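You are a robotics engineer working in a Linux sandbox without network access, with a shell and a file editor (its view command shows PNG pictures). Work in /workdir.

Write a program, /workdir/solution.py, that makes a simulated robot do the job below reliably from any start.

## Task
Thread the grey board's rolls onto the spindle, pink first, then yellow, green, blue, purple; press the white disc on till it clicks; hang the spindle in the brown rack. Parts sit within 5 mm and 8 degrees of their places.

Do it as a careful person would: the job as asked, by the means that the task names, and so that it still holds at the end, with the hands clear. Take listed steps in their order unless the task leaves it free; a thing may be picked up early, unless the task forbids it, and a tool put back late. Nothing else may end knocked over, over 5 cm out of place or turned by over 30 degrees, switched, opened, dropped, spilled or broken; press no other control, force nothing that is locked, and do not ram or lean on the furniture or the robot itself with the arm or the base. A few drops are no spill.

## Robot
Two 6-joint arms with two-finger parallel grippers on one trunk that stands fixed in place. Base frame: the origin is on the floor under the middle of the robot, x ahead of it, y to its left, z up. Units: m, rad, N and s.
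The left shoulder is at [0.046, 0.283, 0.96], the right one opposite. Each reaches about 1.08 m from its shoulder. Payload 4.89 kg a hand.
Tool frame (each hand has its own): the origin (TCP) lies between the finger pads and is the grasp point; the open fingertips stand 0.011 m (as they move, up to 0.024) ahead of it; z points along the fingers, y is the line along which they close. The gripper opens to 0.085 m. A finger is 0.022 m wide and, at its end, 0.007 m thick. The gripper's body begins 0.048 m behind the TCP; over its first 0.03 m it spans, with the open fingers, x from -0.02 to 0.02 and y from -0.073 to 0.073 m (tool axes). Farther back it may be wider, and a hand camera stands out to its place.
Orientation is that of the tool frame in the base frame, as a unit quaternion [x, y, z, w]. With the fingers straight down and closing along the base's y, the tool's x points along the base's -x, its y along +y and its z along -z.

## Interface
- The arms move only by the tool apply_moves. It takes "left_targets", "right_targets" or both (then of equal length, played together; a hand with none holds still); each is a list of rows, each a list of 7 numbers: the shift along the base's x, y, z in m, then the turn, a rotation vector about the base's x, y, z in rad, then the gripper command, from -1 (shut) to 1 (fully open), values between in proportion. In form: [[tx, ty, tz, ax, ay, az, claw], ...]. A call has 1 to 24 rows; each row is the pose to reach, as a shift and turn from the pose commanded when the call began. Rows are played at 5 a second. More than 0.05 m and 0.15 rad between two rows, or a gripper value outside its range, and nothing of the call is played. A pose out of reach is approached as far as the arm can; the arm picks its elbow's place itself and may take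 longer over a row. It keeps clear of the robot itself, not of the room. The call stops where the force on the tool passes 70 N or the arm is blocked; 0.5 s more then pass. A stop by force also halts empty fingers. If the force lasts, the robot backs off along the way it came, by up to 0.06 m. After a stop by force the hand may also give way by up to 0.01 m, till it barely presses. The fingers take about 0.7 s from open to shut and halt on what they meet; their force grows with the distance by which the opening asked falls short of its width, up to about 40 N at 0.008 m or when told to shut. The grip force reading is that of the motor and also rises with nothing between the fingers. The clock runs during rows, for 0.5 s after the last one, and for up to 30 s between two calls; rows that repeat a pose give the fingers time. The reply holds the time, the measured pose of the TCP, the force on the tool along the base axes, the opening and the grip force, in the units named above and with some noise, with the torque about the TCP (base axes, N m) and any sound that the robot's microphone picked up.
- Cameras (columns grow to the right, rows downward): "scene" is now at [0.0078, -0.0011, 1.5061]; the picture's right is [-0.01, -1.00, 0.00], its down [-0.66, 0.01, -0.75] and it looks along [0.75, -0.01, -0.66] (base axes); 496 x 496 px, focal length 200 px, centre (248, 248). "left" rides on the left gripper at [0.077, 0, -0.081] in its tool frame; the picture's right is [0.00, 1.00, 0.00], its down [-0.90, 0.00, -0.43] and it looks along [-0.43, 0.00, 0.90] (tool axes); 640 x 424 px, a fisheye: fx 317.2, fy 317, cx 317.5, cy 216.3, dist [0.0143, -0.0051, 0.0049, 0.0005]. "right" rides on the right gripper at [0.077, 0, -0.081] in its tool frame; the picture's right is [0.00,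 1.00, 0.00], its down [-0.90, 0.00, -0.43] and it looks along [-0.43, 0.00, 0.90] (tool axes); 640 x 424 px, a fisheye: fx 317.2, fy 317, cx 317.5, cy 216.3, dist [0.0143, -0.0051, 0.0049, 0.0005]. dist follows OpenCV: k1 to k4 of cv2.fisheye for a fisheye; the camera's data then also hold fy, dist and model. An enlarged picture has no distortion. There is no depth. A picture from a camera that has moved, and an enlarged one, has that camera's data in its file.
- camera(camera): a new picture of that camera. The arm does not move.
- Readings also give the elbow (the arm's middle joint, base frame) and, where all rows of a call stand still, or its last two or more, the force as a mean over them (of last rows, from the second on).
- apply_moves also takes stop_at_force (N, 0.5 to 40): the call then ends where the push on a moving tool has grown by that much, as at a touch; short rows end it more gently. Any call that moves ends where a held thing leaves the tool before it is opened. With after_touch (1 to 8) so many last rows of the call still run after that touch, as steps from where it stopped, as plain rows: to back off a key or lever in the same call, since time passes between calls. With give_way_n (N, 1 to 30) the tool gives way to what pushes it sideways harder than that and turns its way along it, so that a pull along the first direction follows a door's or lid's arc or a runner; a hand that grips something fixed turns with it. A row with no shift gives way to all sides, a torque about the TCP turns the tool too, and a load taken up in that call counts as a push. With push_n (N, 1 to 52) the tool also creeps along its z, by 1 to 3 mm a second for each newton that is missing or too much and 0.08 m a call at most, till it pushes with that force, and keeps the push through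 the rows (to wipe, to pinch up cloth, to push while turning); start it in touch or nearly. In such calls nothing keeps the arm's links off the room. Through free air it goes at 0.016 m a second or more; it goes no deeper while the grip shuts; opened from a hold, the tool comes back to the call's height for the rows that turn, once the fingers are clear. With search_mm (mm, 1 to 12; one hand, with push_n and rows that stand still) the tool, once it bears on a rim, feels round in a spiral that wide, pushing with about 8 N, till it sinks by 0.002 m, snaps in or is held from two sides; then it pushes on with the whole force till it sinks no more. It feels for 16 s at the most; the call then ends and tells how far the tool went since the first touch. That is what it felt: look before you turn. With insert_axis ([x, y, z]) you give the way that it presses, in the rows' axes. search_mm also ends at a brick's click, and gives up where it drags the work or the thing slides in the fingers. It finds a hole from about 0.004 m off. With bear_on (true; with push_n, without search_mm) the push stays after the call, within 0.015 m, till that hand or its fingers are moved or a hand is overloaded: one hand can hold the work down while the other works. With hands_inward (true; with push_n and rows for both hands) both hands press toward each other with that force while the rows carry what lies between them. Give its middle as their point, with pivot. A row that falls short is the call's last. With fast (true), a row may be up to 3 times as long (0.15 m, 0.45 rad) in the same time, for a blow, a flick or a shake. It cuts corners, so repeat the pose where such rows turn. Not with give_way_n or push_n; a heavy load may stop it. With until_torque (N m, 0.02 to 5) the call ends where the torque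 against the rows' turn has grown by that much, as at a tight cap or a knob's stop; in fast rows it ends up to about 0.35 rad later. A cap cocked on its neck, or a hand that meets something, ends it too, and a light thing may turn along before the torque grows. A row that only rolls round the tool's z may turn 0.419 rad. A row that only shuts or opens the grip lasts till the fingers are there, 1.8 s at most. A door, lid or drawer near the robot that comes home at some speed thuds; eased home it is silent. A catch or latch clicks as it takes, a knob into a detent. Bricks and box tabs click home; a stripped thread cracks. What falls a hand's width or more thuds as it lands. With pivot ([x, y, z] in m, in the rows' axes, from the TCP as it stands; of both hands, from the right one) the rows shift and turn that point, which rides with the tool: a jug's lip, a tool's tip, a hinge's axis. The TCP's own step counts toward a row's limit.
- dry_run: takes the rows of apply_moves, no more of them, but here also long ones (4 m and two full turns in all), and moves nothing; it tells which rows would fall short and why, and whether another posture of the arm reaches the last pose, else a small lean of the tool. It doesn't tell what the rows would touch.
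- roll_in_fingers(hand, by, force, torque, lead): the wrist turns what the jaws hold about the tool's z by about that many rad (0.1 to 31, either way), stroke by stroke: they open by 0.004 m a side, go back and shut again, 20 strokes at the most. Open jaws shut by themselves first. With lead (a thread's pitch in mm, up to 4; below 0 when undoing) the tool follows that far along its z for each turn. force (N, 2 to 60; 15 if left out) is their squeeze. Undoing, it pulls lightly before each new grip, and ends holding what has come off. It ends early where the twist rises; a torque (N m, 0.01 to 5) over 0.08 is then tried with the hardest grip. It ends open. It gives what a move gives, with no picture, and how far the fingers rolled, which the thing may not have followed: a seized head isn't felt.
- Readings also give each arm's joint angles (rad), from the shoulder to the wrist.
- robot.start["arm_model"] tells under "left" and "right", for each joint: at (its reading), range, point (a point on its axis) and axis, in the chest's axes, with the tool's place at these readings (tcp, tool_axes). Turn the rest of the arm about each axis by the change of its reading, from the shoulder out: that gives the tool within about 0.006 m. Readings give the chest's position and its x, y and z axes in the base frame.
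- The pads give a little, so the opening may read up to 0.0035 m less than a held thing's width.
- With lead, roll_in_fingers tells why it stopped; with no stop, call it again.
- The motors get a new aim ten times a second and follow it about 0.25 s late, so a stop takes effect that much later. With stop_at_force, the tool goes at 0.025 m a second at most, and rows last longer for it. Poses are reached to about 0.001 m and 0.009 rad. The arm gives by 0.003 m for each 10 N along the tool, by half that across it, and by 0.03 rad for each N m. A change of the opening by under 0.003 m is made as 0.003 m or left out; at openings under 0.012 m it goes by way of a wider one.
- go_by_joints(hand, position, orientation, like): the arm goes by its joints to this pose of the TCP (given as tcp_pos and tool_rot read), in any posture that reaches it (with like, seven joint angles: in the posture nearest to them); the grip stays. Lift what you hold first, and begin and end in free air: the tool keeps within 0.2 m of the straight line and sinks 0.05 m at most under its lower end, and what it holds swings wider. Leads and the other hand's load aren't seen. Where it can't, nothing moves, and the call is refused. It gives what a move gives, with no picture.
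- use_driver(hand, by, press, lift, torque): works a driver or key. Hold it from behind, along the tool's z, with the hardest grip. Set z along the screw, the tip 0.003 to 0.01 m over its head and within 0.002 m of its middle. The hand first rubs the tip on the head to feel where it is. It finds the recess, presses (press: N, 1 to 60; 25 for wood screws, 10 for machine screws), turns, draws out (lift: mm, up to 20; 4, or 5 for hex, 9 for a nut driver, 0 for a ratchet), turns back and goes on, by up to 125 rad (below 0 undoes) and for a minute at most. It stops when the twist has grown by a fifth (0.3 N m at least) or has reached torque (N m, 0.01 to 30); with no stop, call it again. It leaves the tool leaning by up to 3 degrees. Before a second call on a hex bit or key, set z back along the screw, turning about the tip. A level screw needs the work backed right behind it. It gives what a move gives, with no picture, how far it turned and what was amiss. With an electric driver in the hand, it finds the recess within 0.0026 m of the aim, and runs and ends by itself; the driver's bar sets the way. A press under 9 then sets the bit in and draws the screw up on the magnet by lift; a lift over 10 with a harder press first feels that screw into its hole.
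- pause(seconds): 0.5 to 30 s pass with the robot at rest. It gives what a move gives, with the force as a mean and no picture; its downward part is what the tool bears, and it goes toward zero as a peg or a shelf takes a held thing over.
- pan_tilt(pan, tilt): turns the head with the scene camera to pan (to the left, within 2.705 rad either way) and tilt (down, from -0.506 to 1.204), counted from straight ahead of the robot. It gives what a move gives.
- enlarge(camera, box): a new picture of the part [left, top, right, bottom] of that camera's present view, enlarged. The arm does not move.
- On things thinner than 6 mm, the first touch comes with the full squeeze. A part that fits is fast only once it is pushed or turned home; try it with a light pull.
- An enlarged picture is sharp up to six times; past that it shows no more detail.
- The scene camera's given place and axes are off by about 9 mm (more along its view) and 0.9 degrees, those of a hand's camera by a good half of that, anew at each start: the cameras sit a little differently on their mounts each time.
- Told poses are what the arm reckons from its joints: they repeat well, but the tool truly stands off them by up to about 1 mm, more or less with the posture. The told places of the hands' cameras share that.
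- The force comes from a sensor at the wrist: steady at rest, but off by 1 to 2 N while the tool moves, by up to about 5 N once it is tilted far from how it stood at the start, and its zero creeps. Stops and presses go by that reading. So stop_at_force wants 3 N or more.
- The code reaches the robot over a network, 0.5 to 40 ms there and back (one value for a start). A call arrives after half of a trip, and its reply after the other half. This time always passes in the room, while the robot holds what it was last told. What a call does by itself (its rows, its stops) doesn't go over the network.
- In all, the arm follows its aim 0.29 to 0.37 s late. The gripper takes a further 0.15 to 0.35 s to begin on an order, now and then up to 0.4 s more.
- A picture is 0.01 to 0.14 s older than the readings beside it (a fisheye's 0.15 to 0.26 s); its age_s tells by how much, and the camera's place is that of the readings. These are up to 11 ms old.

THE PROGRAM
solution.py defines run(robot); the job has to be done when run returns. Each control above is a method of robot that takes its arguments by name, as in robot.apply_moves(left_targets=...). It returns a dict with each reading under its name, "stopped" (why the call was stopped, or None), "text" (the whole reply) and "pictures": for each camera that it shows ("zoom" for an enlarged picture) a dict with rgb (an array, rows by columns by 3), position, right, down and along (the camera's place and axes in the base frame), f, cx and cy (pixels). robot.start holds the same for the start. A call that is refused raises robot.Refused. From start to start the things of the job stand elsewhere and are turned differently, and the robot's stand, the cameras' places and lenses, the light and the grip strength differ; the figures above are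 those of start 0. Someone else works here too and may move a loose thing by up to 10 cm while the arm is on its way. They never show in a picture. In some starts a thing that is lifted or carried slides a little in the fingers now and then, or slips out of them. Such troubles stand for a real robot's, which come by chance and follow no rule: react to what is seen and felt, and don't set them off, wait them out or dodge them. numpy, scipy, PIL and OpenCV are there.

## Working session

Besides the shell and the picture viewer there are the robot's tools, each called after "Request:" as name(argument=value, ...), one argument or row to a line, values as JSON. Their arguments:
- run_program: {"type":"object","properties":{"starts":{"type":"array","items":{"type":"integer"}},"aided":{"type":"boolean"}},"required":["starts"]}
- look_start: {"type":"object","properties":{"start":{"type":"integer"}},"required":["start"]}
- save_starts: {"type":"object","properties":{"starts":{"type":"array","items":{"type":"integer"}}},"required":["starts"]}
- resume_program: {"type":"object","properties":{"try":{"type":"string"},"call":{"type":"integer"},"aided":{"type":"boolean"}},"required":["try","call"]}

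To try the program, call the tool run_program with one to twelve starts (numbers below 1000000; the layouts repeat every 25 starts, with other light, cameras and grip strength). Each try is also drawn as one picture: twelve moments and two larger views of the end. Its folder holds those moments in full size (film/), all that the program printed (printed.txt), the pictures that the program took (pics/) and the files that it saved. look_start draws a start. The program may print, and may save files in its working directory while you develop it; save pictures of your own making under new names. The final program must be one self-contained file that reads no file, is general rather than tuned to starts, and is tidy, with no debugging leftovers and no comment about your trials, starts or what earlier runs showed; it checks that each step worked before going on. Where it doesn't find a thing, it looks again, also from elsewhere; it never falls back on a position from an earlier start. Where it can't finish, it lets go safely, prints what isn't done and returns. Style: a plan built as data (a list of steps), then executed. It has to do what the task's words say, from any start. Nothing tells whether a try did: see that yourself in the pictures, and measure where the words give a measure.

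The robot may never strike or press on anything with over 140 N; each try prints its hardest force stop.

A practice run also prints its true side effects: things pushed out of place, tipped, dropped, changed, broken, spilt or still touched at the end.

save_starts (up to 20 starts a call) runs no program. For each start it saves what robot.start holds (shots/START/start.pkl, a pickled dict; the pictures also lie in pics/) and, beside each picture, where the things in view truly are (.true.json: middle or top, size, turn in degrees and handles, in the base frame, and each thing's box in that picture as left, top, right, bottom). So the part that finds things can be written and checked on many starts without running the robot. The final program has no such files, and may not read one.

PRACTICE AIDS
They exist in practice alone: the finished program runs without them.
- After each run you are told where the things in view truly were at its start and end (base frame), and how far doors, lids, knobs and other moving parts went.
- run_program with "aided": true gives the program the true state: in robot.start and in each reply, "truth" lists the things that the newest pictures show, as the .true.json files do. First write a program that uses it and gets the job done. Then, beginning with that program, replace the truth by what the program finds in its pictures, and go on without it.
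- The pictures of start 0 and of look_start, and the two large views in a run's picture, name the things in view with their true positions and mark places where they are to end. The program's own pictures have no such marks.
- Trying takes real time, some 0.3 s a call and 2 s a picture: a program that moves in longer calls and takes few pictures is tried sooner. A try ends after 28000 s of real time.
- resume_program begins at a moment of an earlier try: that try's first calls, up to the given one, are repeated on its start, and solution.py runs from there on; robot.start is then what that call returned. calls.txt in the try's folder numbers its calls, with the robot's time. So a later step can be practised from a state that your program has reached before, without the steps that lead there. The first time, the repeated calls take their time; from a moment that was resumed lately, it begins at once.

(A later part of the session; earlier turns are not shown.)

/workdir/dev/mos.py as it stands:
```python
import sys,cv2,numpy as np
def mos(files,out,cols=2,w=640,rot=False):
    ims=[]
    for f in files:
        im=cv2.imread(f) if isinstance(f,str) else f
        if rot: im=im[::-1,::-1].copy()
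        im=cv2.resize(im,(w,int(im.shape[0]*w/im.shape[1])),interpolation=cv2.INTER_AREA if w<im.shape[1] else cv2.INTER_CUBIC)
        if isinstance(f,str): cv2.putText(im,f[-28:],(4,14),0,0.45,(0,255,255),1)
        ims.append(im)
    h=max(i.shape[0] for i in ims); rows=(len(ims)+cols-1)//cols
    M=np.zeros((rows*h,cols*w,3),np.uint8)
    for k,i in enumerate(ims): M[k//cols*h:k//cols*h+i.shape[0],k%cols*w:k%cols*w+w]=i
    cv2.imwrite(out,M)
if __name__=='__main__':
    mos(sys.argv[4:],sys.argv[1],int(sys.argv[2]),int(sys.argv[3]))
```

Request:
run_program(
  starts=[44,63,50,27,30,34],
  aided=true,
)

```text
start 44: the program ran to its end; ended at 1710 s after 630 calls; force stops 1, the hardest at 292 N; side effects: none; picture: runs/025_start44/film.png
truly, at the start (base frame, m): walnut tape rack middle [0.74, -0.2, 0.791], turned -121.0 degrees; wooden spindle middle [0.724, -0.02, 0.816], turned -143.0 degrees; pink washi roll middle [0.906, -0.058, 0.766], turned -152.0 degrees; yellow washi roll middle [0.806, -0.073, 0.766], turned 8.0 degrees; green washi roll middle [0.873, 0.02, 0.766], turned -48.0 degrees; blue washi roll middle [0.704, -0.317, 0.766], turned -81.0 degrees; purple washi roll middle [0.903, 0.147, 0.766], turned -88.0 degrees; end disc middle [0.706, -0.399, 0.761], turned 47.0 degrees; grey craft board middle [0.8, -0.103, 0.761], turned -91.0 degrees
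truly, at the end (base frame, m): walnut tape rack middle [0.742, -0.2, 0.791], turned -121.0 degrees; wooden spindle middle [0.919, -0.004, 0.779], turned 99.0 degrees; pink washi roll middle [0.886, -0.013, 0.781], turned 106.0 degrees; yellow washi roll middle [0.901, -0.01, 0.78], turned -74.0 degrees; green washi roll middle [0.916, -0.005, 0.78], turned -74.0 degrees; blue washi roll middle [0.939, 0.001, 0.777], turned -74.0 degrees; purple washi roll middle [0.975, 0.013, 0.765], turned 15.0 degrees; end disc middle [0.994, 0.018, 0.754], turned -102.0 degrees
truly, parts that move: bead page marker turns from -100 (shut) to 100 (open) degrees: 0.4 at the start, 0.4 to 0.4 on the way, 0.4 at the end; bead page marker turns from -100 (shut) to 100 (open) degrees: 0.4 at the start, 0.4 to 0.4 on the way, 0.4 at the end; bead page marker turns from -100 (shut) to 100 (open) degrees: 0.4 at the start, 0.4 to 0.4 on the way, 0.4 at the end; squared page turns from 0 (shut) to 180 (open) degrees: 180 at the start, 180 to 180 on the way, 180 at the end; journal front cover turns from 0 (shut) to 180 (open) degrees: 180 at the start, 180 to 180 on the way, 180 at the end
stand the spindle in the board's socket: (put in) spindle
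thread the pink roll: (put in) pink
thread the green roll: (put in) green
thread the blue roll: (put in) blue
set the white disc on: the disc slipped out of the fingers
set the white disc on: (put in) disc
press the disc till it clicks: the disc does not click
press the disc till it clicks: the right arm was stopped: stopped in row 3 (right hand): the force on the tool passed its limit at 292 N (the readings are from after the stop); the commanded pose is now the measured one
press the disc till it clicks: neither hand can press on the disc
press the disc till it clicks: neither hand can press on the disc
press the disc till it clicks: the fingertips do not find the disc where it should be
press the disc till it clicks: neither hand can press on the disc
not done: press the disc till it clicks; hang the spindle in the rack

start 63: the program ran to its end; ended at 1345 s after 515 calls; force stops 0; side effects: none; picture: runs/025_start63/film.png
truly, at the start (base frame, m): walnut tape rack middle [0.875, -0.129, 0.791], turned 161.0 degrees; wooden spindle middle [0.628, -0.224, 0.807], turned -155.0 degrees; pink washi roll middle [0.637, -0.003, 0.766], turned -169.0 degrees; yellow washi roll middle [0.712, -0.039, 0.766], turned 178.0 degrees; green washi roll middle [0.737, 0.233, 0.766], turned 57.0 degrees; blue washi roll middle [0.626, -0.097, 0.764], turned 3.0 degrees; purple washi roll middle [0.685, 0.139, 0.766], turned 147.0 degrees; end disc middle [0.868, 0.05, 0.763], turned -11.0 degrees; black journal pen middle [0.897, 0.344, 0.755], turned -88.0 degrees; pen cap middle [0.899, 0.29, 0.756], turned -88.0 degrees; double-sided tape roll middle [0.938, -0.388, 0.754], turned 177.0 degrees; grey craft board middle [0.752, -0.025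, 0.761], turned -90.0 degrees; wide script tape roll middle [0.975, -0.301, 0.77], turned -121.0 degrees; meadow sticker photo middle [0.966, 0.373, 0.751], turned -90.0 degrees; small kraft tape roll middle [1.01, -0.274, 0.756], turned -168.0 degrees; playground photo middle [1.011, -0.358, 0.751], its own corners [[0.949, -0.331, 0.751], [0.963, -0.406, 0.751], [1.073, -0.385, 0.751], [1.059, -0.31, 0.751]], 100% lying open
truly, at the end (base frame, m): walnut tape rack middle [0.875, -0.129, 0.791], turned 161.0 degrees; wooden spindle middle [0.877, -0.128, 0.804], turned 60.0 degrees; pink washi roll middle [0.909, -0.139, 0.799], turned -102.0 degrees; yellow washi roll middle [0.895, -0.134, 0.801], turned -102.0 degrees; green washi roll middle [0.879, -0.129, 0.803], turned -115.0 degrees; blue washi roll middle [0.864, -0.124, 0.805], turned 33.0 degrees; purple washi roll middle [0.85, -0.119, 0.807], turned 66.0 degrees; end disc middle [0.839, -0.115, 0.809], turned -77.0 degrees
truly, parts that move: bead page marker turns from -100 (shut) to 100 (open) degrees: 0.4 at the start, 0.4 to 0.4 on the way, 0.4 at the end; bead page marker turns from -100 (shut) to 100 (open) degrees: 0.4 at the start, 0.4 to 0.4 on the way, 0.4 at the end; bead page marker turns from -100 (shut) to 100 (open) degrees: 0.4 at the start, 0.4 to 0.4 on the way, 0.4 at the end; squared page turns from 0 (shut) to 180 (open) degrees: 180 at the start, 180 to 180 on the way, 180 at the end; journal front cover turns from 0 (shut) to 180 (open) degrees: 180 at the start, 180 to 180 on the way, 180 at the end
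stand the spindle in the board's socket: (put in) spindle
thread the pink roll: (put in) pink
thread the yellow roll: (put in) yellow
thread the green roll: (put in) green
thread the blue roll: (put in) blue
thread the purple roll: (put in) purple
set the white disc on: (put in) disc
done

start 50: the program ran to its end; ended at 1566 s after 554 calls; force stops 0; side effects: none; picture: runs/025_start50/film.png
truly, at the start (base frame, m): walnut tape rack middle [0.881, -0.114, 0.791], turned 92.0 degrees; wooden spindle middle [1.062, -0.05, 0.766], turned 75.0 degrees; pink washi roll middle [0.816, 0.188, 0.766], turned -2.0 degrees; yellow washi roll middle [0.979, -0.296, 0.765], turned -82.0 degrees; green washi roll middle [0.792, 0.091, 0.766], turned -64.0 degrees; blue washi roll middle [0.748, -0.045, 0.766], turned 141.0 degrees; purple washi roll middle [0.774, -0.128, 0.766], turned -24.0 degrees; end disc middle [0.972, -0.173, 0.762], turned 9.0 degrees; grey craft board middle [0.848, -0.082, 0.761], turned -88.0 degrees
truly, at the end (base frame, m): walnut tape rack middle [0.881, -0.114, 0.791], turned 92.0 degrees; wooden spindle middle [0.865, -0.006, 0.818], turned 66.0 degrees; pink washi roll middle [0.864, -0.005, 0.784], turned -13.0 degrees; yellow washi roll middle [0.865, -0.006, 0.799], turned -164.0 degrees; green washi roll middle [0.864, -0.006, 0.814], turned 56.0 degrees; blue washi roll middle [0.865, -0.006, 0.829], turned 137.0 degrees; purple washi roll middle [0.864, -0.005, 0.844], turned -18.0 degrees; end disc middle [0.972, -0.173, 0.762], turned 9.0 degrees
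truly, parts that move: bead page marker turns from -100 (shut) to 100 (open) degrees: 0.4 at the start, 0.4 to 0.4 on the way, 0.4 at the end; bead page marker turns from -100 (shut) to 100 (open) degrees: 0.4 at the start, 0.4 to 0.4 on the way, 0.4 at the end; bead page marker turns from -100 (shut) to 100 (open) degrees: 0.4 at the start, 0.4 to 0.4 on the way, 0.4 at the end; squared page turns from 0 (shut) to 180 (open) degrees: 180 at the start, 180 to 180 on the way, 180 at the end; journal front cover turns from 0 (shut) to 180 (open) degrees: 180 at the start, 180 to 180 on the way, 180 at the end; page marker knot turns from -85 (shut) to 85 (open) degrees: -0 at the start, -0 to -0 on the way, -0 at the end
stand the spindle in the board's socket: (put in) spindle
thread the pink roll: (put in) pink
thread the yellow roll: (put in) yellow
thread the green roll: the green slipped out of the fingers
thread the green roll: (put in) green
thread the blue roll: (put in) blue
set the white disc on: neither hand can take the disc as it lies
set the white disc on: neither hand can take the disc as it lies
set the white disc on: neither hand can take the disc as it lies
set the white disc on: neither hand can take the disc as it lies
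set the white disc on: neither hand can take the disc as it lies
set the white disc on: neither hand can take the disc as it lies
not done: set the white disc on; press the disc till it clicks; hang the spindle in the rack

start 27: the program ran to its end; ended at 1176 s after 433 calls; force stops 0; side effects: none; picture: runs/025_start27/film.png
truly, at the start (base frame, m): walnut tape rack middle [0.729, -0.1, 0.791], turned -13.0 degrees; wooden spindle middle [0.946, -0.049, 0.766], turned 89.0 degrees; pink washi roll middle [0.858, 0.156, 0.766], turned -39.0 degrees; yellow washi roll middle [0.816, -0.26, 0.766], turned 88.0 degrees; green washi roll middle [0.653, 0.161, 0.766], turned -114.0 degrees; blue washi roll middle [0.674, -0.201, 0.766], turned 45.0 degrees; purple washi roll middle [0.697, -0.002, 0.766], turned -55.0 degrees; end disc middle [0.681, -0.289, 0.761], turned 60.0 degrees; grey craft board middle [0.75, 0.01, 0.761], turned -90.0 degrees; double-sided tape roll middle [0.938, -0.338, 0.754], turned 177.0 degrees; wide script tape roll middle [0.975, -0.251, 0.77], turned -121.0 degrees; pen cap middle [0.899, 0.34, 0.756], turned -88.0 degrees; small kraft tape roll middle [1.01, -0.224, 0.756], turned -168.0 degrees; black journal pen middle [0.897, 0.394, 0.755], turned -88.0 degrees
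truly, at the end (base frame, m): walnut tape rack middle [0.729, -0.1, 0.791], turned -13.0 degrees; wooden spindle middle [0.729, -0.1, 0.805], turned -103.0 degrees; pink washi roll middle [0.759, -0.106, 0.804], turned 78.0 degrees; yellow washi roll middle [0.745, -0.103, 0.804], turned -102.0 degrees; green washi roll middle [0.73, -0.1, 0.804], turned 78.0 degrees; blue washi roll middle [0.715, -0.097, 0.804], turned -102.0 degrees; purple washi roll middle [0.7, -0.094, 0.804], turned 77.0 degrees; end disc middle [0.688, -0.091, 0.805], turned -103.0 degrees
truly, parts that move: bead page marker turns from -100 (shut) to 100 (open) degrees: 0.4 at the start, 0.4 to 0.4 on the way, 0.4 at the end; bead page marker turns from -100 (shut) to 100 (open) degrees: 0.4 at the start, 0.4 to 0.4 on the way, 0.4 at the end; bead page marker turns from -100 (shut) to 100 (open) degrees: 0.4 at the start, 0.4 to 0.4 on the way, 0.4 at the end; squared page turns from 0 (shut) to 180 (open) degrees: 180 at the start, 180 to 180 on the way, 180 at the end; checked page turns from 0 (shut) to 180 (open) degrees: -0 at the start, -0 to -0 on the way, -0 at the end; tea-stained page turns from 0 (shut) to 180 (open) degrees: -0 at the start, -0 to -0 on the way, -0 at the end; page marker knot turns from -85 (shut) to 85 (open) degrees: -0.2 at the start, -0.2 to -0.2 on the way, -0.2 at the end; blue page turns from 0 (shut) to 180 (open) degrees: -0 at the start, -0 to -0 on the way, -0 at the end
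stand the spindle in the board's socket: (put in) spindle
thread the yellow roll: (put in) yellow
thread the blue roll: (put in) blue
set the white disc on: (put in) disc
hang the spindle in the rack: (put in) spindle
done

start 30: the program ran to its end; ended at 2614 s after 991 calls; force stops 1, the hardest at 244 N; side effects: none; picture: runs/025_start30/film.png
truly, at the start (base frame, m): walnut tape rack middle [0.862, 0.097, 0.791], turned -70.0 degrees; wooden spindle middle [0.742, -0.055, 0.816], turned -72.0 degrees; pink washi roll middle [0.751, 0.139, 0.766], turned 163.0 degrees; yellow washi roll middle [0.676, -0.186, 0.765], turned 106.0 degrees; green washi roll middle [0.748, -0.123, 0.766], turned 91.0 degrees; blue washi roll middle [0.751, -0.265, 0.766], turned -8.0 degrees; purple washi roll middle [0.905, -0.059, 0.766], turned -177.0 degrees; end disc middle [0.684, 0.01, 0.762], turned -5.0 degrees; grey craft board middle [0.801, -0.132, 0.761], turned -92.0 degrees
truly, at the end (base frame, m): walnut tape rack middle [0.863, 0.097, 0.791], turned -70.0 degrees; wooden spindle middle [0.824, -0.057, 0.818], turned -68.0 degrees; pink washi roll middle [0.824, -0.056, 0.784], turned 102.0 degrees; yellow washi roll middle [0.824, -0.056, 0.799], turned 167.0 degrees; green washi roll middle [0.823, -0.057, 0.814], turned -47.0 degrees; blue washi roll middle [0.823, -0.057, 0.829], turned 157.0 degrees; purple washi roll middle [0.823, -0.057, 0.844], turned -9.0 degrees; end disc middle [0.824, -0.057, 0.859], turned -89.0 degrees
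truly, parts that move: bead page marker turns from -100 (shut) to 100 (open) degrees: 0.4 at the start, 0.4 to 0.4 on the way, 0.4 at the end; bead page marker turns from -100 (shut) to 100 (open) degrees: 0.4 at the start, 0.4 to 0.4 on the way, 0.4 at the end; bead page marker turns from -100 (shut) to 100 (open) degrees: 0.4 at the start, 0.4 to 0.4 on the way, 0.4 at the end; squared page turns from 0 (shut) to 180 (open) degrees: 180 at the start, 180 to 180 on the way, 180 at the end; journal front cover turns from 0 (shut) to 180 (open) degrees: 180 at the start, 180 to 180 on the way, 180 at the end
stand the spindle in the board's socket: (put in) spindle
stand the spindle in the board's socket: neither hand can take the spindle to the socket
stand the spindle in the board's socket: neither hand can take the spindle to the socket
stand the spindle in the board's socket: neither hand can take the spindle to the socket
stand the spindle in the board's socket: no clear way for the right hand
thread the pink roll: (put in) pink
thread the yellow roll: (put in) yellow
thread the green roll: (put in) green
thread the purple roll: (put in) purple
set the white disc on: the disc slipped out of the fingers
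set the white disc on: (put in) disc
press the disc till it clicks: the disc does not click
press the disc till it clicks: the right arm was stopped: stopped in row 3 (right hand): the force on the tool passed its limit at 244 N (the readings are from after the stop); the commanded pose is now the measured one
press the disc till it clicks: the right arm was stopped: stopped in row 5 (right hand): the held thing left the tool; the commanded pose is now the measured one
press the disc till it clicks: the right arm was stopped: stopped in row 5 (right hand): the held thing left the tool; the commanded pose is now the measured one
press the disc till it clicks: the right arm was stopped: stopped in row 5 (right hand): the held thing left the tool; the commanded pose is now the measured one
press the disc till it clicks: the disc does not click
not done: press the disc till it clicks; hang the spindle in the rack

start 34: the program ran to its end; ended at 1713 s after 697 calls; force stops 0; side effects: none; picture: runs/025_start34/film.png
truly, at the start (base frame, m): walnut tape rack middle [0.897, -0.093, 0.791], turned 68.0 degrees; wooden spindle middle [0.769, 0.231, 0.816], turned 24.0 degrees; pink washi roll middle [0.683, 0.239, 0.766], turned 140.0 degrees; yellow washi roll middle [0.689, -0.214, 0.766], turned -124.0 degrees; green washi roll middle [0.915, 0.226, 0.766], turned 70.0 degrees; blue washi roll middle [0.702, -0.294, 0.766], turned -67.0 degrees; purple washi roll middle [0.766, -0.163, 0.766], turned -41.0 degrees; end disc middle [0.75, -0.007, 0.763], turned 144.0 degrees; black journal pen middle [0.947, 0.344, 0.755], turned -88.0 degrees; grey craft board middle [0.801, -0.009, 0.761], turned -91.0 degrees; pen cap middle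 [0.949, 0.29, 0.756], turned -88.0 degrees; meadow sticker photo middle [1.016, 0.373, 0.751], turned -90.0 degrees; beach sticker photo middle [1.016, 0.457, 0.751], turned -90.0 degrees
truly, at the end (base frame, m): walnut tape rack middle [0.897, -0.093, 0.791], turned 68.0 degrees; wooden spindle middle [0.823, 0.066, 0.818], turned -2.0 degrees; pink washi roll middle [0.822, 0.066, 0.784], turned -114.0 degrees; yellow washi roll middle [0.822, 0.065, 0.799], turned 89.0 degrees; green washi roll middle [0.823, 0.065, 0.814], turned -54.0 degrees; blue washi roll middle [0.823, 0.065, 0.829], turned 108.0 degrees; purple washi roll middle [0.823, 0.066, 0.844], turned -103.0 degrees; end disc middle [0.823, 0.065, 0.859], turned 122.0 degrees
truly, parts that move: bead page marker turns from -100 (shut) to 100 (open) degrees: 0.4 at the start, 0.4 to 0.4 on the way, 0.4 at the end; bead page marker turns from -100 (shut) to 100 (open) degrees: 0.4 at the start, 0.4 to 0.4 on the way, 0.4 at the end; bead page marker turns from -100 (shut) to 100 (open) degrees: 0.4 at the start, 0.4 to 0.4 on the way, 0.4 at the end; squared page turns from 0 (shut) to 180 (open) degrees: 180 at the start, 180 to 180 on the way, 180 at the end
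stand the spindle in the board's socket: (put in) spindle
thread the yellow roll: (put in) yellow
thread the green roll: (put in) green
thread the purple roll: (put in) purple
set the white disc on: the fingers did not close on the disc
set the white disc on: (put in) disc
press the disc till it clicks: the left arm was stopped: stopped in row 5 (left hand): the held thing left the tool; the commanded pose is now the measured one
press the disc till it clicks: the left arm was stopped: stopped in row 5 (left hand): the held thing left the tool; the commanded pose is now the measured one
press the disc till it clicks: the left arm was stopped: stopped in row 5 (left hand): the held thing left the tool; the commanded pose is now the measured one
press the disc till it clicks: the left arm was stopped: stopped in row 5 (left hand): the held thing left the tool; the commanded pose is now the measured one
press the disc till it clicks: the left arm was stopped: stopped in row 5 (left hand): the held thing left the tool; the commanded pose is now the measured one
press the disc till it clicks: the left arm was stopped: stopped in row 3 (left hand): the held thing left the tool; the commanded pose is now the measured one
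not done: press the disc till it clicks; hang the spindle in the rack
```

```bash
cd /workdir; for s in 44 30 34; do echo "#### $s"; awk '/DROP disc/{p=1} p' runs/025_start$s/log.txt | grep -v -E "track#[0-9]+ (rack|socket)" | cut -c1-200 | head -34; done
```

```text
#### 44
!! DROP disc at [825.2, -33.2, 888.3]
  [390] apply_moves stopped=None {'heard': 'thud'}
  [390] grip right 51.9 -> 52.5 0.1N
  [391] grip right 32.0 -> 32.4 0.1N
!! [391] TROUBLE (put in) disc
  [395] grip right 85.0 -> 85.2 0.1N
  [420] track#67 spindle sup 0.45 n6 moved [-0.1, 1.3, -0.3] turned 0.3 true@420 [0.5, -0.2, -0.2] tilt 0.3/0 
  search disc [0.55] at [869.3, -61.1, 763.1] true@420 [0.3, -0.1, 0.1] tilt 0.7/180
== [420] set the white disc on
  grasp disc right lean -15 cost 0.00
  [422] grip right 54.0 -> 54.3 0.1N
  [426] track#68 disc sup 0.65 n2 moved [0.3, -0.9, -0.3] turned 0.1 true@426 [0.5, -1.0, 0.2] tilt 0.1/180 
  [428] feel short 0.2 off [-0.0, 0.7, 0.4] F [0.0, -0.4, -0.5]
  [429] grip right 32.0 -> 38.4 38.0N
  [433] track#69 disc sup 0.59 n2 moved [0.3, -0.4, -0.2] turned 0.9 true@433 [0.2, -2.2, -0.0] tilt 1.1/180 
  [434] track#70 spindle sup 0.65 n1 moved [0.4, -1.9, 0.2] turned 0.0 true@434 [0.8, -1.5, 0.2] tilt 0.0/0 
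  [436] feel short 1.5 off [0.0, 0.2, 1.5] F [-0.2, -0.9, 1.6]
  [437] grip right 47.4 -> 47.7 0.1N
  [439] track#71 disc sup 0.62 n1 moved [0.2, 0.3, 0.6] turned 0.0 true@439 [0.9, -1.2, 0.8] tilt 0.0/180 
== [439] press the disc till it clicks
  grasp spindle right lean -0 cost 0.00
  [440] grip right 18.0 -> 17.7 0.1N
  [443] track#72 spindle sup 0.55 n1 moved [0.3, 1.3, -0.3] turned 0.0 true@443 [1.1, -0.2, -0.1] tilt 0.0/0 
  [446] apply_moves stopped=stopped in row 3 (right hand): TOUCH; the co {}
  [446] feel short 4.6 off [-0.5, 0.5, 4.6] F [0.0, -0.1, 0.6]
  [460] pressed
!! [461] TROUBLE the disc does not click
  [464] grip right 85.0 -> 85.2 0.0N
  [489] track#75 spindle sup 0.48 n6 moved [-0.5, -0.0, 0.2] turned 0.8 true@489 [-0.4, -0.2, 0.1] tilt 0.8/0 
== [489] press the disc till it clicks
  grasp spindle right lean -0 cost 0.00
  [491] grip right 18.0 -> 18.0 0.0N
  [494] track#76 spindle sup 0.55 n1 moved [1.4, 0.4, 0.0] turned 0.0 true@494 [0.8, 0.3, 0.1] tilt 0.0/0 
  [497] apply_moves stopped=stopped in row 3 (right hand): TOUCH; the co {}
#### 30
!! DROP disc at [823.1, -53.5, 889.3]
  [666] apply_moves stopped=None {'heard': 'thud'}
  [666] grip right 51.7 -> 51.7 0.1N
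  [667] grip right 32.0 -> 32.3 0.0N
!! [667] TROUBLE (put in) disc
  [671] grip right 85.0 -> 84.8 0.0N
  [697] track#131 spindle sup 0.46 n6 moved [0.4, 1.0, -0.1] turned 0.1 true@697 [-0.0, -0.4, 0.8] tilt 0.1/0 
  search disc [0.53] at [820.8, -10.6, 764.1] true@697 [0.8, 0.4, 1.1] tilt 1.5/180
== [697] set the white disc on
  grasp disc left lean -25 cost 0.10
  [698] grip left 54.0 -> 54.4 0.0N
  [702] track#132 disc sup 0.63 n2 moved [-0.1, 0.5, -0.2] turned 0.2 true@702 [0.6, 0.9, 0.7] tilt 0.2/180 
  [704] feel short -0.3 off [1.1, -0.2, -0.4] F [0.8, -0.5, 0.2]
  [705] grip left 32.0 -> 39.7 45.3N
  [709] track#133 disc sup 0.59 n2 moved [1.1, 0.5, -0.3] turned 1.4 true@709 [0.1, 0.3, 0.5] tilt 1.7/178 
  [710] track#134 spindle sup 0.62 n1 moved [-0.2, 0.1, -0.0] turned 0.0 true@710 [-0.2, -0.2, 0.9] tilt 0.0/0 
  [712] feel short 1.9 off [0.9, -0.1, 1.9] F [-1.4, -0.7, 2.9]
  [713] grip left 47.4 -> 47.7 0.0N
  [715] track#135 disc sup 0.64 n1 moved [-0.3, 0.0, -0.1] turned 0.0 true@715 [-0.5, -0.2, 0.8] tilt 0.0/180 
== [715] press the disc till it clicks
  grasp spindle right lean -0 cost 0.00
  [720] grip right 18.0 -> 17.6 0.0N
  [723] track#136 spindle sup 0.58 n2 moved [1.1, 0.0, -0.3] turned 0.3 true@723 [0.9, -0.2, 0.6] tilt 0.3/0 
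  [726] apply_moves stopped=stopped in row 3 (right hand): TOUCH; the co {}
  [726] feel short 4.3 off [-0.1, -0.1, 4.3] F [-0.6, -0.2, 0.8]
  [740] pressed
!! [741] TROUBLE the disc does not click
  [742] grip left 85.0 -> 85.3 0.1N
  [745] grip right 85.0 -> 85.3 0.1N
  [771] track#139 spindle sup 0.49 n6 moved [-0.7, -0.2, 0.8] turned 0.4 true@771 [0.2, -0.4, 1.4] tilt 0.4/0 
== [771] press the disc till it clicks
  grasp spindle right lean -0 cost 0.00
  [773] grip right 18.0 -> 18.1 0.1N
  [776] track#140 spindle sup 0.58 n2 moved [0.9, 0.2, -0.6] turned 0.3 true@776 [1.0, -0.2, 0.8] tilt 0.3/0 
#### 34
!! DROP disc at [814.6, 64.0, 888.1]
  [380] apply_moves stopped=None {'heard': 'thud'}
  [380] grip left 51.1 -> 51.3 0.0N
  [381] grip left 32.0 -> 32.4 0.1N
!! [381] TROUBLE (put in) disc
  [385] grip left 85.0 -> 85.1 0.1N
  [410] track#66 spindle sup 0.47 n6 moved [0.1, 0.4, -0.0] turned 0.3 true@410 [-0.2, 0.8, -0.4] tilt 0.3/0 
  search disc [0.61] at [774.5, 66.4, 763.4] true@410 [0.5, -0.6, 0.4] tilt 2.1/180
== [410] set the white disc on
  grasp disc left lean -25 cost 0.10
  [411] grip left 54.0 -> 54.5 0.1N
  [415] track#67 disc sup 0.70 n2 moved [-0.6, 0.4, 0.0] turned 0.2 true@415 [-0.1, -0.2, -0.1] tilt 0.2/180 
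  [417] feel short 0.2 off [-0.4, 0.7, 0.2] F [-2.7, -0.3, 1.0]
  [418] grip left 32.0 -> 39.1 26.4N
  [424] track#68 disc sup 0.61 n2 moved [1.4, -0.4, -0.4] turned 0.5 true@424 [-0.6, 0.7, -0.7] tilt 0.4/180 
  [425] track#69 spindle sup 0.62 n1 moved [-1.7, 0.1, -0.3] turned 0.0 true@425 [-0.6, 1.1, -0.5] tilt 0.0/0 
  [427] feel short 2.0 off [-0.5, 0.2, 2.0] F [-1.3, 0.6, 4.0]
  [428] grip left 47.9 -> 48.1 0.0N
  [430] track#70 disc sup 0.65 n1 moved [-0.4, -0.1, 0.2] turned 0.0 true@430 [0.0, 1.0, -0.3] tilt 0.0/180 
== [430] press the disc till it clicks
  grasp spindle left lean -0 cost 0.00
  [431] grip left 18.0 -> 17.7 0.1N
  [434] track#71 spindle sup 0.62 n2 moved [0.8, 0.4, 0.6] turned 0.4 true@434 [0.2, 1.4, 0.1] tilt 0.4/0 
  [437] apply_moves stopped=stopped in row 3 (left hand): TOUCH; the com {}
  [437] feel short 3.9 off [-0.6, 0.6, 3.9] F [-1.2, 1.8, 1.0]
  [451] apply_moves stopped=stopped in row 5 (left hand): the held thing left the tool; the commanded pose is now the measured one {}
!! [451] TROUBLE the left arm was stopped: stopped in row 5 (left hand): the held thing left the tool; the commanded pose is now the measured one
  [454] grip left 85.0 -> 85.1 0.1N
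  [479] track#74 spindle sup 0.50 n6 moved [0.4, -1.6, -0.0] turned 0.9 true@479 [0.6, -0.2, 0.1] tilt 0.9/0 
== [479] press the disc till it clicks
  grasp spindle left lean -0 cost 0.00
  [480] grip left 18.0 -> 18.9 0.1N
  [483] track#75 spindle sup 0.62 n2 moved [0.7, 0.5, -0.1] turned 0.6 true@483 [1.2, 0.3, -0.1] tilt 0.6/0 
  [486] apply_moves stopped=stopped in row 3 (left hand): TOUCH; the com {}
```

```bash
cd /workdir; ls runs/025_start44 | head -5; ls runs/025_start44/film; grep -E "search disc|grasp disc" runs/025_start50/log.txt | cut -c1-170 | head -4; grep -E "disc" runs/025_start50/log.txt | tail -4 | cut -c1-170; echo; sed -n 12,200p runs/025_start30/log.txt | grep -E "!!|grasp|spindle" | head -30 | cut -c1-170
```

```text
calls.txt
dbg.pkl
dbg_01_spindle.jpg
dbg_10_spindle.jpg
dbg_11_spindle.jpg
00_0s.png
01_46s.png
02_110s.png
03_166s.png
04_265s.png
05_408s.png
06_517s.png
07_741s.png
08_1035s.png
09_1352s.png
10_1502s.png
11_1710s.png
  search disc [0.45, 0.43, 0.41, 0.41] at [1006.7, -413.3, 750.9] true@32 [34.7, -240.3, -11.1] tilt 31.9/25
  grasp disc None
  grasp disc None
  grasp disc None
== [553] set the white disc on
  grasp disc None
  grasp disc None
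!! [553] TROUBLE neither hand can take the disc as it lies

== [33] stand the spindle in the board's socket
  grasp spindle right lean -25 cost 0.00
  [39] track#1 spindle sup 0.58 n2 moved [-0.3, -1.2, -0.1] turned 0.6 true@39 [0.1, -0.9, 0.6] tilt 0.6/0 
!! DROP spindle at [766.3, -46.9, 846.7]
!! [47] TROUBLE (put in) spindle
  search spindle [0.5, 0.31, 0.14] at [790.8, -98.8, 775.7] true@77 [-0.2, 0.2, 0.7] tilt 95.1/95
== [77] stand the spindle in the board's socket
  grasp spindle None
  grasp spindle right lean -90 cost 0.55
  [83] track#10 spindle sup 0.57 n2 moved [-0.8, 0.3, 0.1] turned 0.1 true@83 [-0.9, 0.4, 1.0] tilt 95.0/95 
  [88] track#11 spindle sup 0.51 n8 moved [0.0, -0.7, -0.2] turned 0.4 true@88 [0.0, -0.1, 0.8] tilt 94.8/95 
  [95] track#12 spindle sup 0.54 n6 moved [-2.3, 1.3, -0.3] turned 0.9 true@95 [-0.4, -0.7, 0.7] tilt 95.1/95 
  grasp spindle None
!! [95] TROUBLE neither hand can take the spindle to the socket
  [125] track#21 spindle sup 0.45 n6 moved [0.4, 0.4, -1.0] turned 0.6 true@125 [0.1, -0.2, -0.1] tilt 95.7/95 
== [125] stand the spindle in the board's socket
  grasp spindle None
  grasp spindle right lean -90 cost 0.00
  [131] track#22 spindle sup 0.58 n2 moved [-0.2, -0.2, 0.3] turned 1.1 true@131 [-0.2, -0.6, 1.6] tilt 94.8/95 
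  [136] track#23 spindle sup 0.49 n8 moved [0.2, 0.3, -0.3] turned 0.7 true@136 [-0.5, -0.8, 0.5] tilt 95.4/95 
  [141] track#24 spindle sup 0.55 n6 moved [0.5, 0.7, 0.3] turned 0.3 true@141 [0.0, -0.9, 1.1] tilt 94.6/95 
  grasp spindle None
!! [141] TROUBLE neither hand can take the spindle to the socket
  [171] track#33 spindle sup 0.46 n6 moved [0.3, 0.4, -1.0] turned 0.9 true@171 [0.1, -0.8, -0.4] tilt 95.4/95 
== [171] stand the spindle in the board's socket
  grasp spindle None
  grasp spindle right lean -90 cost 0.00
  [177] track#34 spindle sup 0.58 n2 moved [0.1, -0.2, 0.1] turned 1.1 true@177 [0.1, -1.1, 1.1] tilt 94.6/95 
  [182] track#35 spindle sup 0.49 n8 moved [0.2, -0.4, 0.0] turned 0.8 true@182 [-0.3, -1.8, 0.4] tilt 95.3/95 
  [187] track#36 spindle sup 0.56 n6 moved [-0.1, 0.5, 0.5] turned 0.2 true@187 [0.2, -0.9, 1.0] tilt 94.5/95 
```

```bash
cd /workdir; for s in 44 30; do echo "#### $s"; grep -B6 -A2 "passed its limit" runs/025_start$s/log.txt | cut -c1-150 | head -12; done; sed -n '445,462p;495,512p' runs/025_start44/calls.txt | cut -c1-230
```

```text
#### 44
  grasp spindle right lean -0 cost 0.00
  [491] grip right 18.0 -> 18.0 0.0N
  [494] track#76 spindle sup 0.55 n1 moved [1.4, 0.4, 0.0] turned 0.0 true@494 [0.8, 0.3, 0.1] tilt 0.0/0 
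  [497] apply_moves stopped=stopped in row 3 (right hand): TOUCH; the co {}
  [497] feel short 4.4 off [-0.3, 0.3, 4.4] F [0.6, -0.6, 1.0]
!! [498-499] SHIFT spindle [10.0, 2.0, 12.0] yaw -28.0 tilt 8
  [499] apply_moves stopped=stopped in row 3 (right hand): the force on the tool passed its limit at 292 N (the readings are from after the stop); the
!! [499] TROUBLE the right arm was stopped: stopped in row 3 (right hand): the force on the tool passed its limit at 292 N (the readings are from afte
!! [499-500] SHIFT spindle [86.0, 22.0, -51.0] yaw 276.0 tilt 91
  [500] apply_moves stopped=None {'heard': 'thud'}
#### 30
== [771] press the disc till it clicks
  grasp spindle right lean -0 cost 0.00
  [773] grip right 18.0 -> 18.1 0.1N
  [776] track#140 spindle sup 0.58 n2 moved [0.9, 0.2, -0.6] turned 0.3 true@776 [1.0, -0.2, 0.8] tilt 0.3/0 
  [779] apply_moves stopped=stopped in row 3 (right hand): TOUCH; the co {}
  [779] feel short 4.2 off [-0.3, 0.2, 4.2] F [-1.2, -0.4, 0.7]
  [784] apply_moves stopped=stopped in row 3 (right hand): the force on the tool passed its limit at 244 N (the readings are from after the stop); the
!! [784] TROUBLE the right arm was stopped: stopped in row 3 (right hand): the force on the tool passed its limit at 244 N (the readings are from afte
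  [787] grip right 85.0 -> 85.3 0.0N
  [813] track#141 rack sup 0.52 n6 moved [-0.1, 0.1, 0.8] turned 0.4 true@813 [0.6, 0.5, 1.6] tilt 0.4/0 
445 1200.3 s apply_moves
446 1201.5 s apply_moves
447 1202.7 s apply_moves
448 1203.9 s apply_moves
449 1205.1 s apply_moves
450 1206.3 s apply_moves
451 1207.5 s apply_moves
452 1208.7 s apply_moves
453 1209.9 s apply_moves
454 1211.1 s apply_moves
455 1212.3 s apply_moves
456 1213.5 s apply_moves
457 1214.7 s apply_moves
458 1215.9 s apply_moves
459 1217.1 s apply_moves
460 1218.7 s apply_moves
461 1220.3 s apply_moves
462 1221.7 s apply_moves
495 1314.9 s apply_moves
496 1316.5 s apply_moves
497 1317.6 s apply_moves
498 1318.8 s apply_moves
499 1320.2 s apply_moves
500 1321.9 s apply_moves
501 1327.3 s apply_moves
502 1329.1 s apply_moves
503 1333.3 s apply_moves
504 1333.3 s camera
505 1335.8 s apply_moves
506 1335.8 s camera
507 1340.0 s apply_moves
508 1340.0 s camera
509 1344.5 s apply_moves
510 1344.5 s camera
511 1347.3 s apply_moves
512 1347.3 s camera
```

```bash
cd /workdir; python3 dev/mos.py /tmp/m.jpg 4 400 runs/025_start44/dbg_68_disc.jpg runs/025_start44/dbg_71_disc.jpg runs/025_start44/dbg_72_spindle.jpg runs/025_start44/dbg_76_spindle.jpg $(ls runs/023_start22/dbg_*_disc.jpg) $(ls runs/023_start22/dbg_*_spindle.jpg | tail -4 | head -1); ls runs/025_start44/pics | tail -3
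```

```text
680_left.png
682_left.json
682_left.png
```

View /tmp/m.jpg

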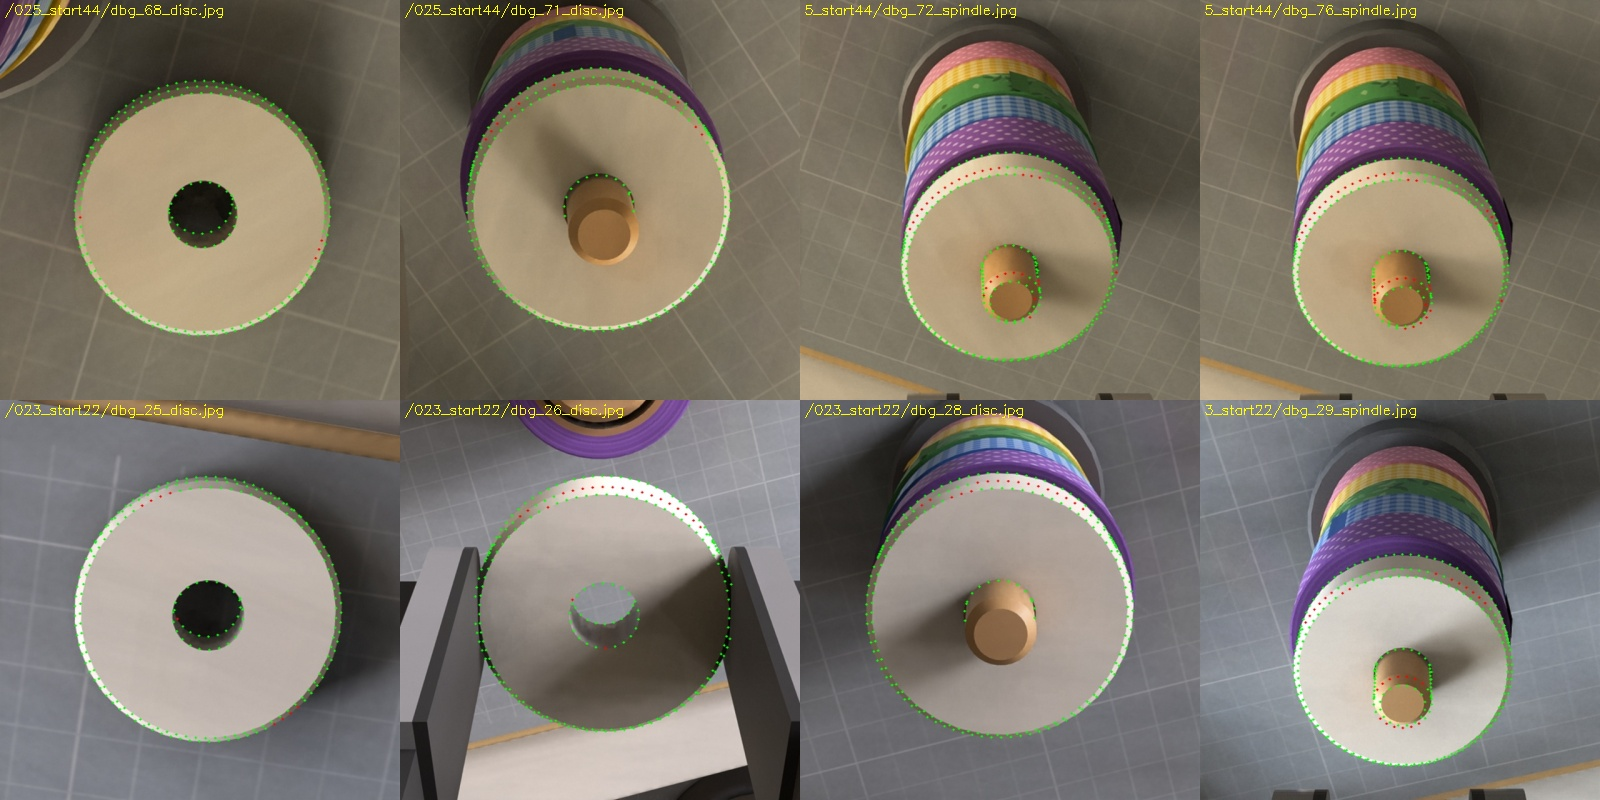

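```bash
cd /workdir; for f in runs/0[12]*/log.txt; do t=$(grep -B2 "== .* press the disc" $f | grep -m1 -o "tilt [0-9.]*/[0-9]*" | sed 's/.*\///'); c=$(grep -c "'snap'" $f); n=$(awk '/== .* press the disc/{p=1} p&&/feel short/{gsub(/[][]/,"",$1); a=$1} p&&/pressed/{gsub(/[][]/,"",$1); print $1-a; exit}' $f); [ -n "$t" ] && echo "t$t/snap$c/steps$n"; done | sort | uniq -c | tr '\n' ' '
cp solution.py /tmp/sol_dev.py
cat > solution.py <<'E'
import numpy as np
def run(robot):
    def show(r,tag):
        t={x['name']:x for x in r.get('truth') or []}
        print(tag,r['stopped'] and r['stopped'][:70],r['right_tcp_pos'],r['right_wrist_force'],r['right_grip_width'],r['right_finger_force'],r.get('heard',''),[(t[n]['centre'],t[n]['tilt']) for n in ('end disc','wooden spindle') if n in t])
    show(robot.start,'start'); c=2*.018/.085-1
    for i in range(14):
        r=robot.apply_moves(right_targets=[[0,0,-.00125,0,0,0,c]]*3); show(r,i)
        if r['stopped']: break
E
```

```text
     10 t0/snap1/steps10       4 t0/snap1/steps6       9 t0/snap1/steps7       8 t0/snap1/steps8       4 t0/snap1/steps9       1 t180/snap0/steps       2 t180/snap0/steps14 
```

Request:
resume_program(
  try="025_start44",
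  call=497,
  aided=true,
)

```text
start 44: the program ran to its end; ended at 1322 s after 4 calls; force stops 1, the hardest at 289 N; side effects: washi disc is still touched; picture: runs/026_start44/film.png
truly, at the start (base frame, m): walnut tape rack middle [0.74, -0.2, 0.791], turned -121.0 degrees; wooden spindle middle [0.724, -0.02, 0.816], turned -143.0 degrees; pink washi roll middle [0.906, -0.058, 0.766], turned -152.0 degrees; yellow washi roll middle [0.806, -0.073, 0.766], turned 8.0 degrees; green washi roll middle [0.873, 0.02, 0.766], turned -48.0 degrees; blue washi roll middle [0.704, -0.317, 0.766], turned -81.0 degrees; purple washi roll middle [0.903, 0.147, 0.766], turned -88.0 degrees; end disc middle [0.706, -0.399, 0.761], turned 47.0 degrees; grey craft board middle [0.8, -0.103, 0.761], turned -91.0 degrees
truly, at the end (base frame, m): walnut tape rack middle [0.74, -0.2, 0.791], turned -121.0 degrees; wooden spindle middle [0.831, -0.026, 0.831], turned -170.0 degrees; pink washi roll middle [0.83, -0.026, 0.797], turned 16.0 degrees; yellow washi roll middle [0.831, -0.026, 0.812], turned -143.0 degrees; green washi roll middle [0.832, -0.026, 0.826], turned -115.0 degrees; blue washi roll middle [0.832, -0.025, 0.842], turned -123.0 degrees; purple washi roll middle [0.832, -0.026, 0.857], turned -173.0 degrees; end disc middle [0.833, -0.025, 0.872], turned -99.0 degrees; grey craft board middle [0.8, -0.103, 0.761], turned -91.0 degrees; curl of backing paper middle [1.016, -0.088, 0.753], its own corners [[1.045, -0.078, 0.75], [0.997, -0.115, 0.75], [0.997, -0.115, 0.756], [1.045, -0.078, 0.756]], 77% lying open; pen cap middle [0.949, 0.19, 0.756], turned -88.0 degrees; bead page marker middle [1.042, -0.171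, 0.755], turned to 0.4 degrees (shut -100.0, open 100.0); bead page marker middle [1.043, -0.187, 0.755], turned to 0.4 degrees (shut -100.0, open 100.0); black journal pen middle [0.947, 0.244, 0.755], turned -88.0 degrees; torn length of washi tape middle [1.124, -0.143, 0.767], its own corners [[1.131, -0.113, 0.755], [1.148, -0.135, 0.755], [1.148, -0.135, 0.778], [1.131, -0.113, 0.778]], 19% lying open; vintage label tape roll middle [1.126, -0.142, 0.767], turned -88.0 degrees
truly, parts that move: checked page turns from 0 (shut) to 180 (open) degrees: -0 at the start, -0 to -0 on the way, -0 at the end; squared page turns from 0 (shut) to 180 (open) degrees: 180 at the start, 180 to 180 on the way, 180 at the end; journal front cover turns from 0 (shut) to 180 (open) degrees: 180 at the start, 180 to 180 on the way, 180 at the end; bead page marker turns from -100 (shut) to 100 (open) degrees: 0.4 at the start, 0.4 to 0.4 on the way, 0.4 at the end; bead page marker turns from -100 (shut) to 100 (open) degrees: 0.4 at the start, 0.4 to 0.4 on the way, 0.4 at the end
start stopped in row 3 (right hand): the force on the tool changed by as muc [0.8214, -0.0286, 0.8884] [0.6, -0.6, 1.0] 0.018 0.1  [([0.821, -0.028, 0.86], 180), ([0.821, -0.029, 0.818], 0)]
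0 None [0.8213, -0.0286, 0.8883] [1.1, -0.5, 2.8] 0.018 0.4  [([0.821, -0.028, 0.86], 180), ([0.821, -0.029, 0.818], 0)]
1 None [0.8213, -0.0286, 0.8883] [0.7, -0.8, 4.4] 0.018 0.5  [([0.821, -0.028, 0.859], 180), ([0.821, -0.029, 0.818], 0)]
2 None [0.8214, -0.0286, 0.8883] [0.3, -0.9, 8.0] 0.018 0.3  [([0.821, -0.028, 0.859], 180), ([0.821, -0.029, 0.818], 0)]
3 stopped in row 3 (right hand): the force on the tool passed its limit  [0.824, -0.0281, 0.9005] [0.3, -0.5, 5.2] 0.018 0.0  [([0.833, -0.025, 0.872], 180), ([0.831, -0.026, 0.831], 3)]
```

```bash
cd /workdir; cat > solution.py <<'E'
import numpy as np
def run(robot):
    c=2*.018/.085-1; rng=np.random.default_rng(1)
    def mv(d,n=3):
        return robot.apply_moves(right_targets=[[*map(float,d),0,0,0,c]]*n)
    off=np.zeros(3)
    for k in range(10):
        new=np.append(rng.uniform(-.0015,.0015,2),0)
        mv((0,0,.004)); mv(new-off); off=new; r=mv((0,0,-.004)); F=[]; down=0
        for i in range(10):
            r=mv((0,0,-.0025)); down+=.0025; F.append(round(r['right_wrist_force'][2]))
            if r['stopped'] or F[-1]>30: break
        t={x['name']:x for x in r.get('truth') or []}
        print(k,(new[:2]*1000).round(1),F,r['right_wrist_force'][:2],r['right_tcp_pos'],r['right_grip_width'],r['stopped'] and r['stopped'][55:90],t['wooden spindle']['centre'])
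        if r['stopped']: break
        r=mv((0,0,down))
        if r['stopped']: print('  up',r['stopped'][:60]); mv((0,0,.8884-r['right_tcp_pos'][2]))
E
```

```text
(no output)
```

Request:
resume_program(
  try="025_start44",
  call=497,
  aided=true,
)

```text
start 44: the program ran to its end; ended at 1324 s after 5 calls; force stops 1, the hardest at 280 N; side effects: none; picture: runs/027_start44/film.png
truly, at the start (base frame, m): walnut tape rack middle [0.74, -0.2, 0.791], turned -121.0 degrees; wooden spindle middle [0.724, -0.02, 0.816], turned -143.0 degrees; pink washi roll middle [0.906, -0.058, 0.766], turned -152.0 degrees; yellow washi roll middle [0.806, -0.073, 0.766], turned 8.0 degrees; green washi roll middle [0.873, 0.02, 0.766], turned -48.0 degrees; blue washi roll middle [0.704, -0.317, 0.766], turned -81.0 degrees; purple washi roll middle [0.903, 0.147, 0.766], turned -88.0 degrees; end disc middle [0.706, -0.399, 0.761], turned 47.0 degrees; grey craft board middle [0.8, -0.103, 0.761], turned -91.0 degrees
truly, at the end (base frame, m): walnut tape rack middle [0.74, -0.2, 0.791], turned -121.0 degrees; wooden spindle middle [0.821, -0.027, 0.819], turned -128.0 degrees; pink washi roll middle [0.822, -0.028, 0.785], turned 115.0 degrees; yellow washi roll middle [0.821, -0.028, 0.8], turned -42.0 degrees; green washi roll middle [0.821, -0.027, 0.815], turned -14.0 degrees; blue washi roll middle [0.821, -0.027, 0.83], turned -41.0 degrees; purple washi roll middle [0.821, -0.027, 0.845], turned -89.0 degrees; end disc middle [0.821, -0.027, 0.86], turned -143.0 degrees; grey craft board middle [0.8, -0.102, 0.761], turned -91.0 degrees; curl of backing paper middle [1.016, -0.088, 0.753], its own corners [[1.045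, -0.078, 0.75], [0.997, -0.115, 0.75], [0.997, -0.115, 0.756], [1.045, -0.078, 0.756]], 77% lying open; bead page marker middle [1.042, -0.171, 0.755], turned to 0.4 degrees (shut -100.0, open 100.0); bead page marker middle [1.043, -0.187, 0.755], turned to 0.4 degrees (shut -100.0, open 100.0); black journal pen middle [0.947, 0.244, 0.755], turned -88.0 degrees; torn length of washi tape middle [1.124, -0.143, 0.767], its own corners [[1.131, -0.113, 0.755], [1.148, -0.135, 0.755], [1.148, -0.135, 0.778], [1.131, -0.113, 0.778]], 19% lying open; vintage label tape roll middle [1.126, -0.142, 0.767], turned -88.0 degrees; squared page middle [1.155, -0.121, 0.754], turned to 180.0 degrees (shut 0.0, open 180.0)
truly, parts that move: bead page marker turns from -100 (shut) to 100 (open) degrees: 0.4 at the start, 0.4 to 0.4 on the way, 0.4 at the end; bead page marker turns from -100 (shut) to 100 (open) degrees: 0.4 at the start, 0.4 to 0.4 on the way, 0.4 at the end; squared page turns from 0 (shut) to 180 (open) degrees: 180 at the start, 180 to 180 on the way, 180 at the end
0 [0.  1.4] [4, 3] [-0.4, -1.2] [0.8226, -0.0271, 0.8883] 0.0189 ssed its limit at 280 N (the readin [0.821, -0.027, 0.819]
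```

```bash
cd /workdir; cat > solution.py <<'E'
import numpy as np
def run(robot):
    c=2*.018/.085-1
    def mv(d,n=3):
        return robot.apply_moves(right_targets=[[*map(float,d),0,0,0,c]]*n)
    def show(tag,r):
        t={x['name']:x for x in r.get('truth') or []}
        print(tag,r['clock'],r['right_wrist_force'],r['right_tcp_pos'],r['right_grip_width'],r['stopped'] and r['stopped'][55:90],[(t[n]['centre'],t[n]['yaw']) for n in ('end disc','wooden spindle') if n in t])
        return r['stopped']
    show('s',robot.start)
    show('up',mv((0,0,.01))); show('p',robot.pause(seconds=20)); show('dn',mv((0,0,-.01)))
    for i in range(3):
        if show('t',mv((0,0,-.001))): return
    if show('p',robot.pause(seconds=20)): return
    for i in range(8):
        if show(i,mv((0,0,-.001))): return
E
```

```text
(no output)
```

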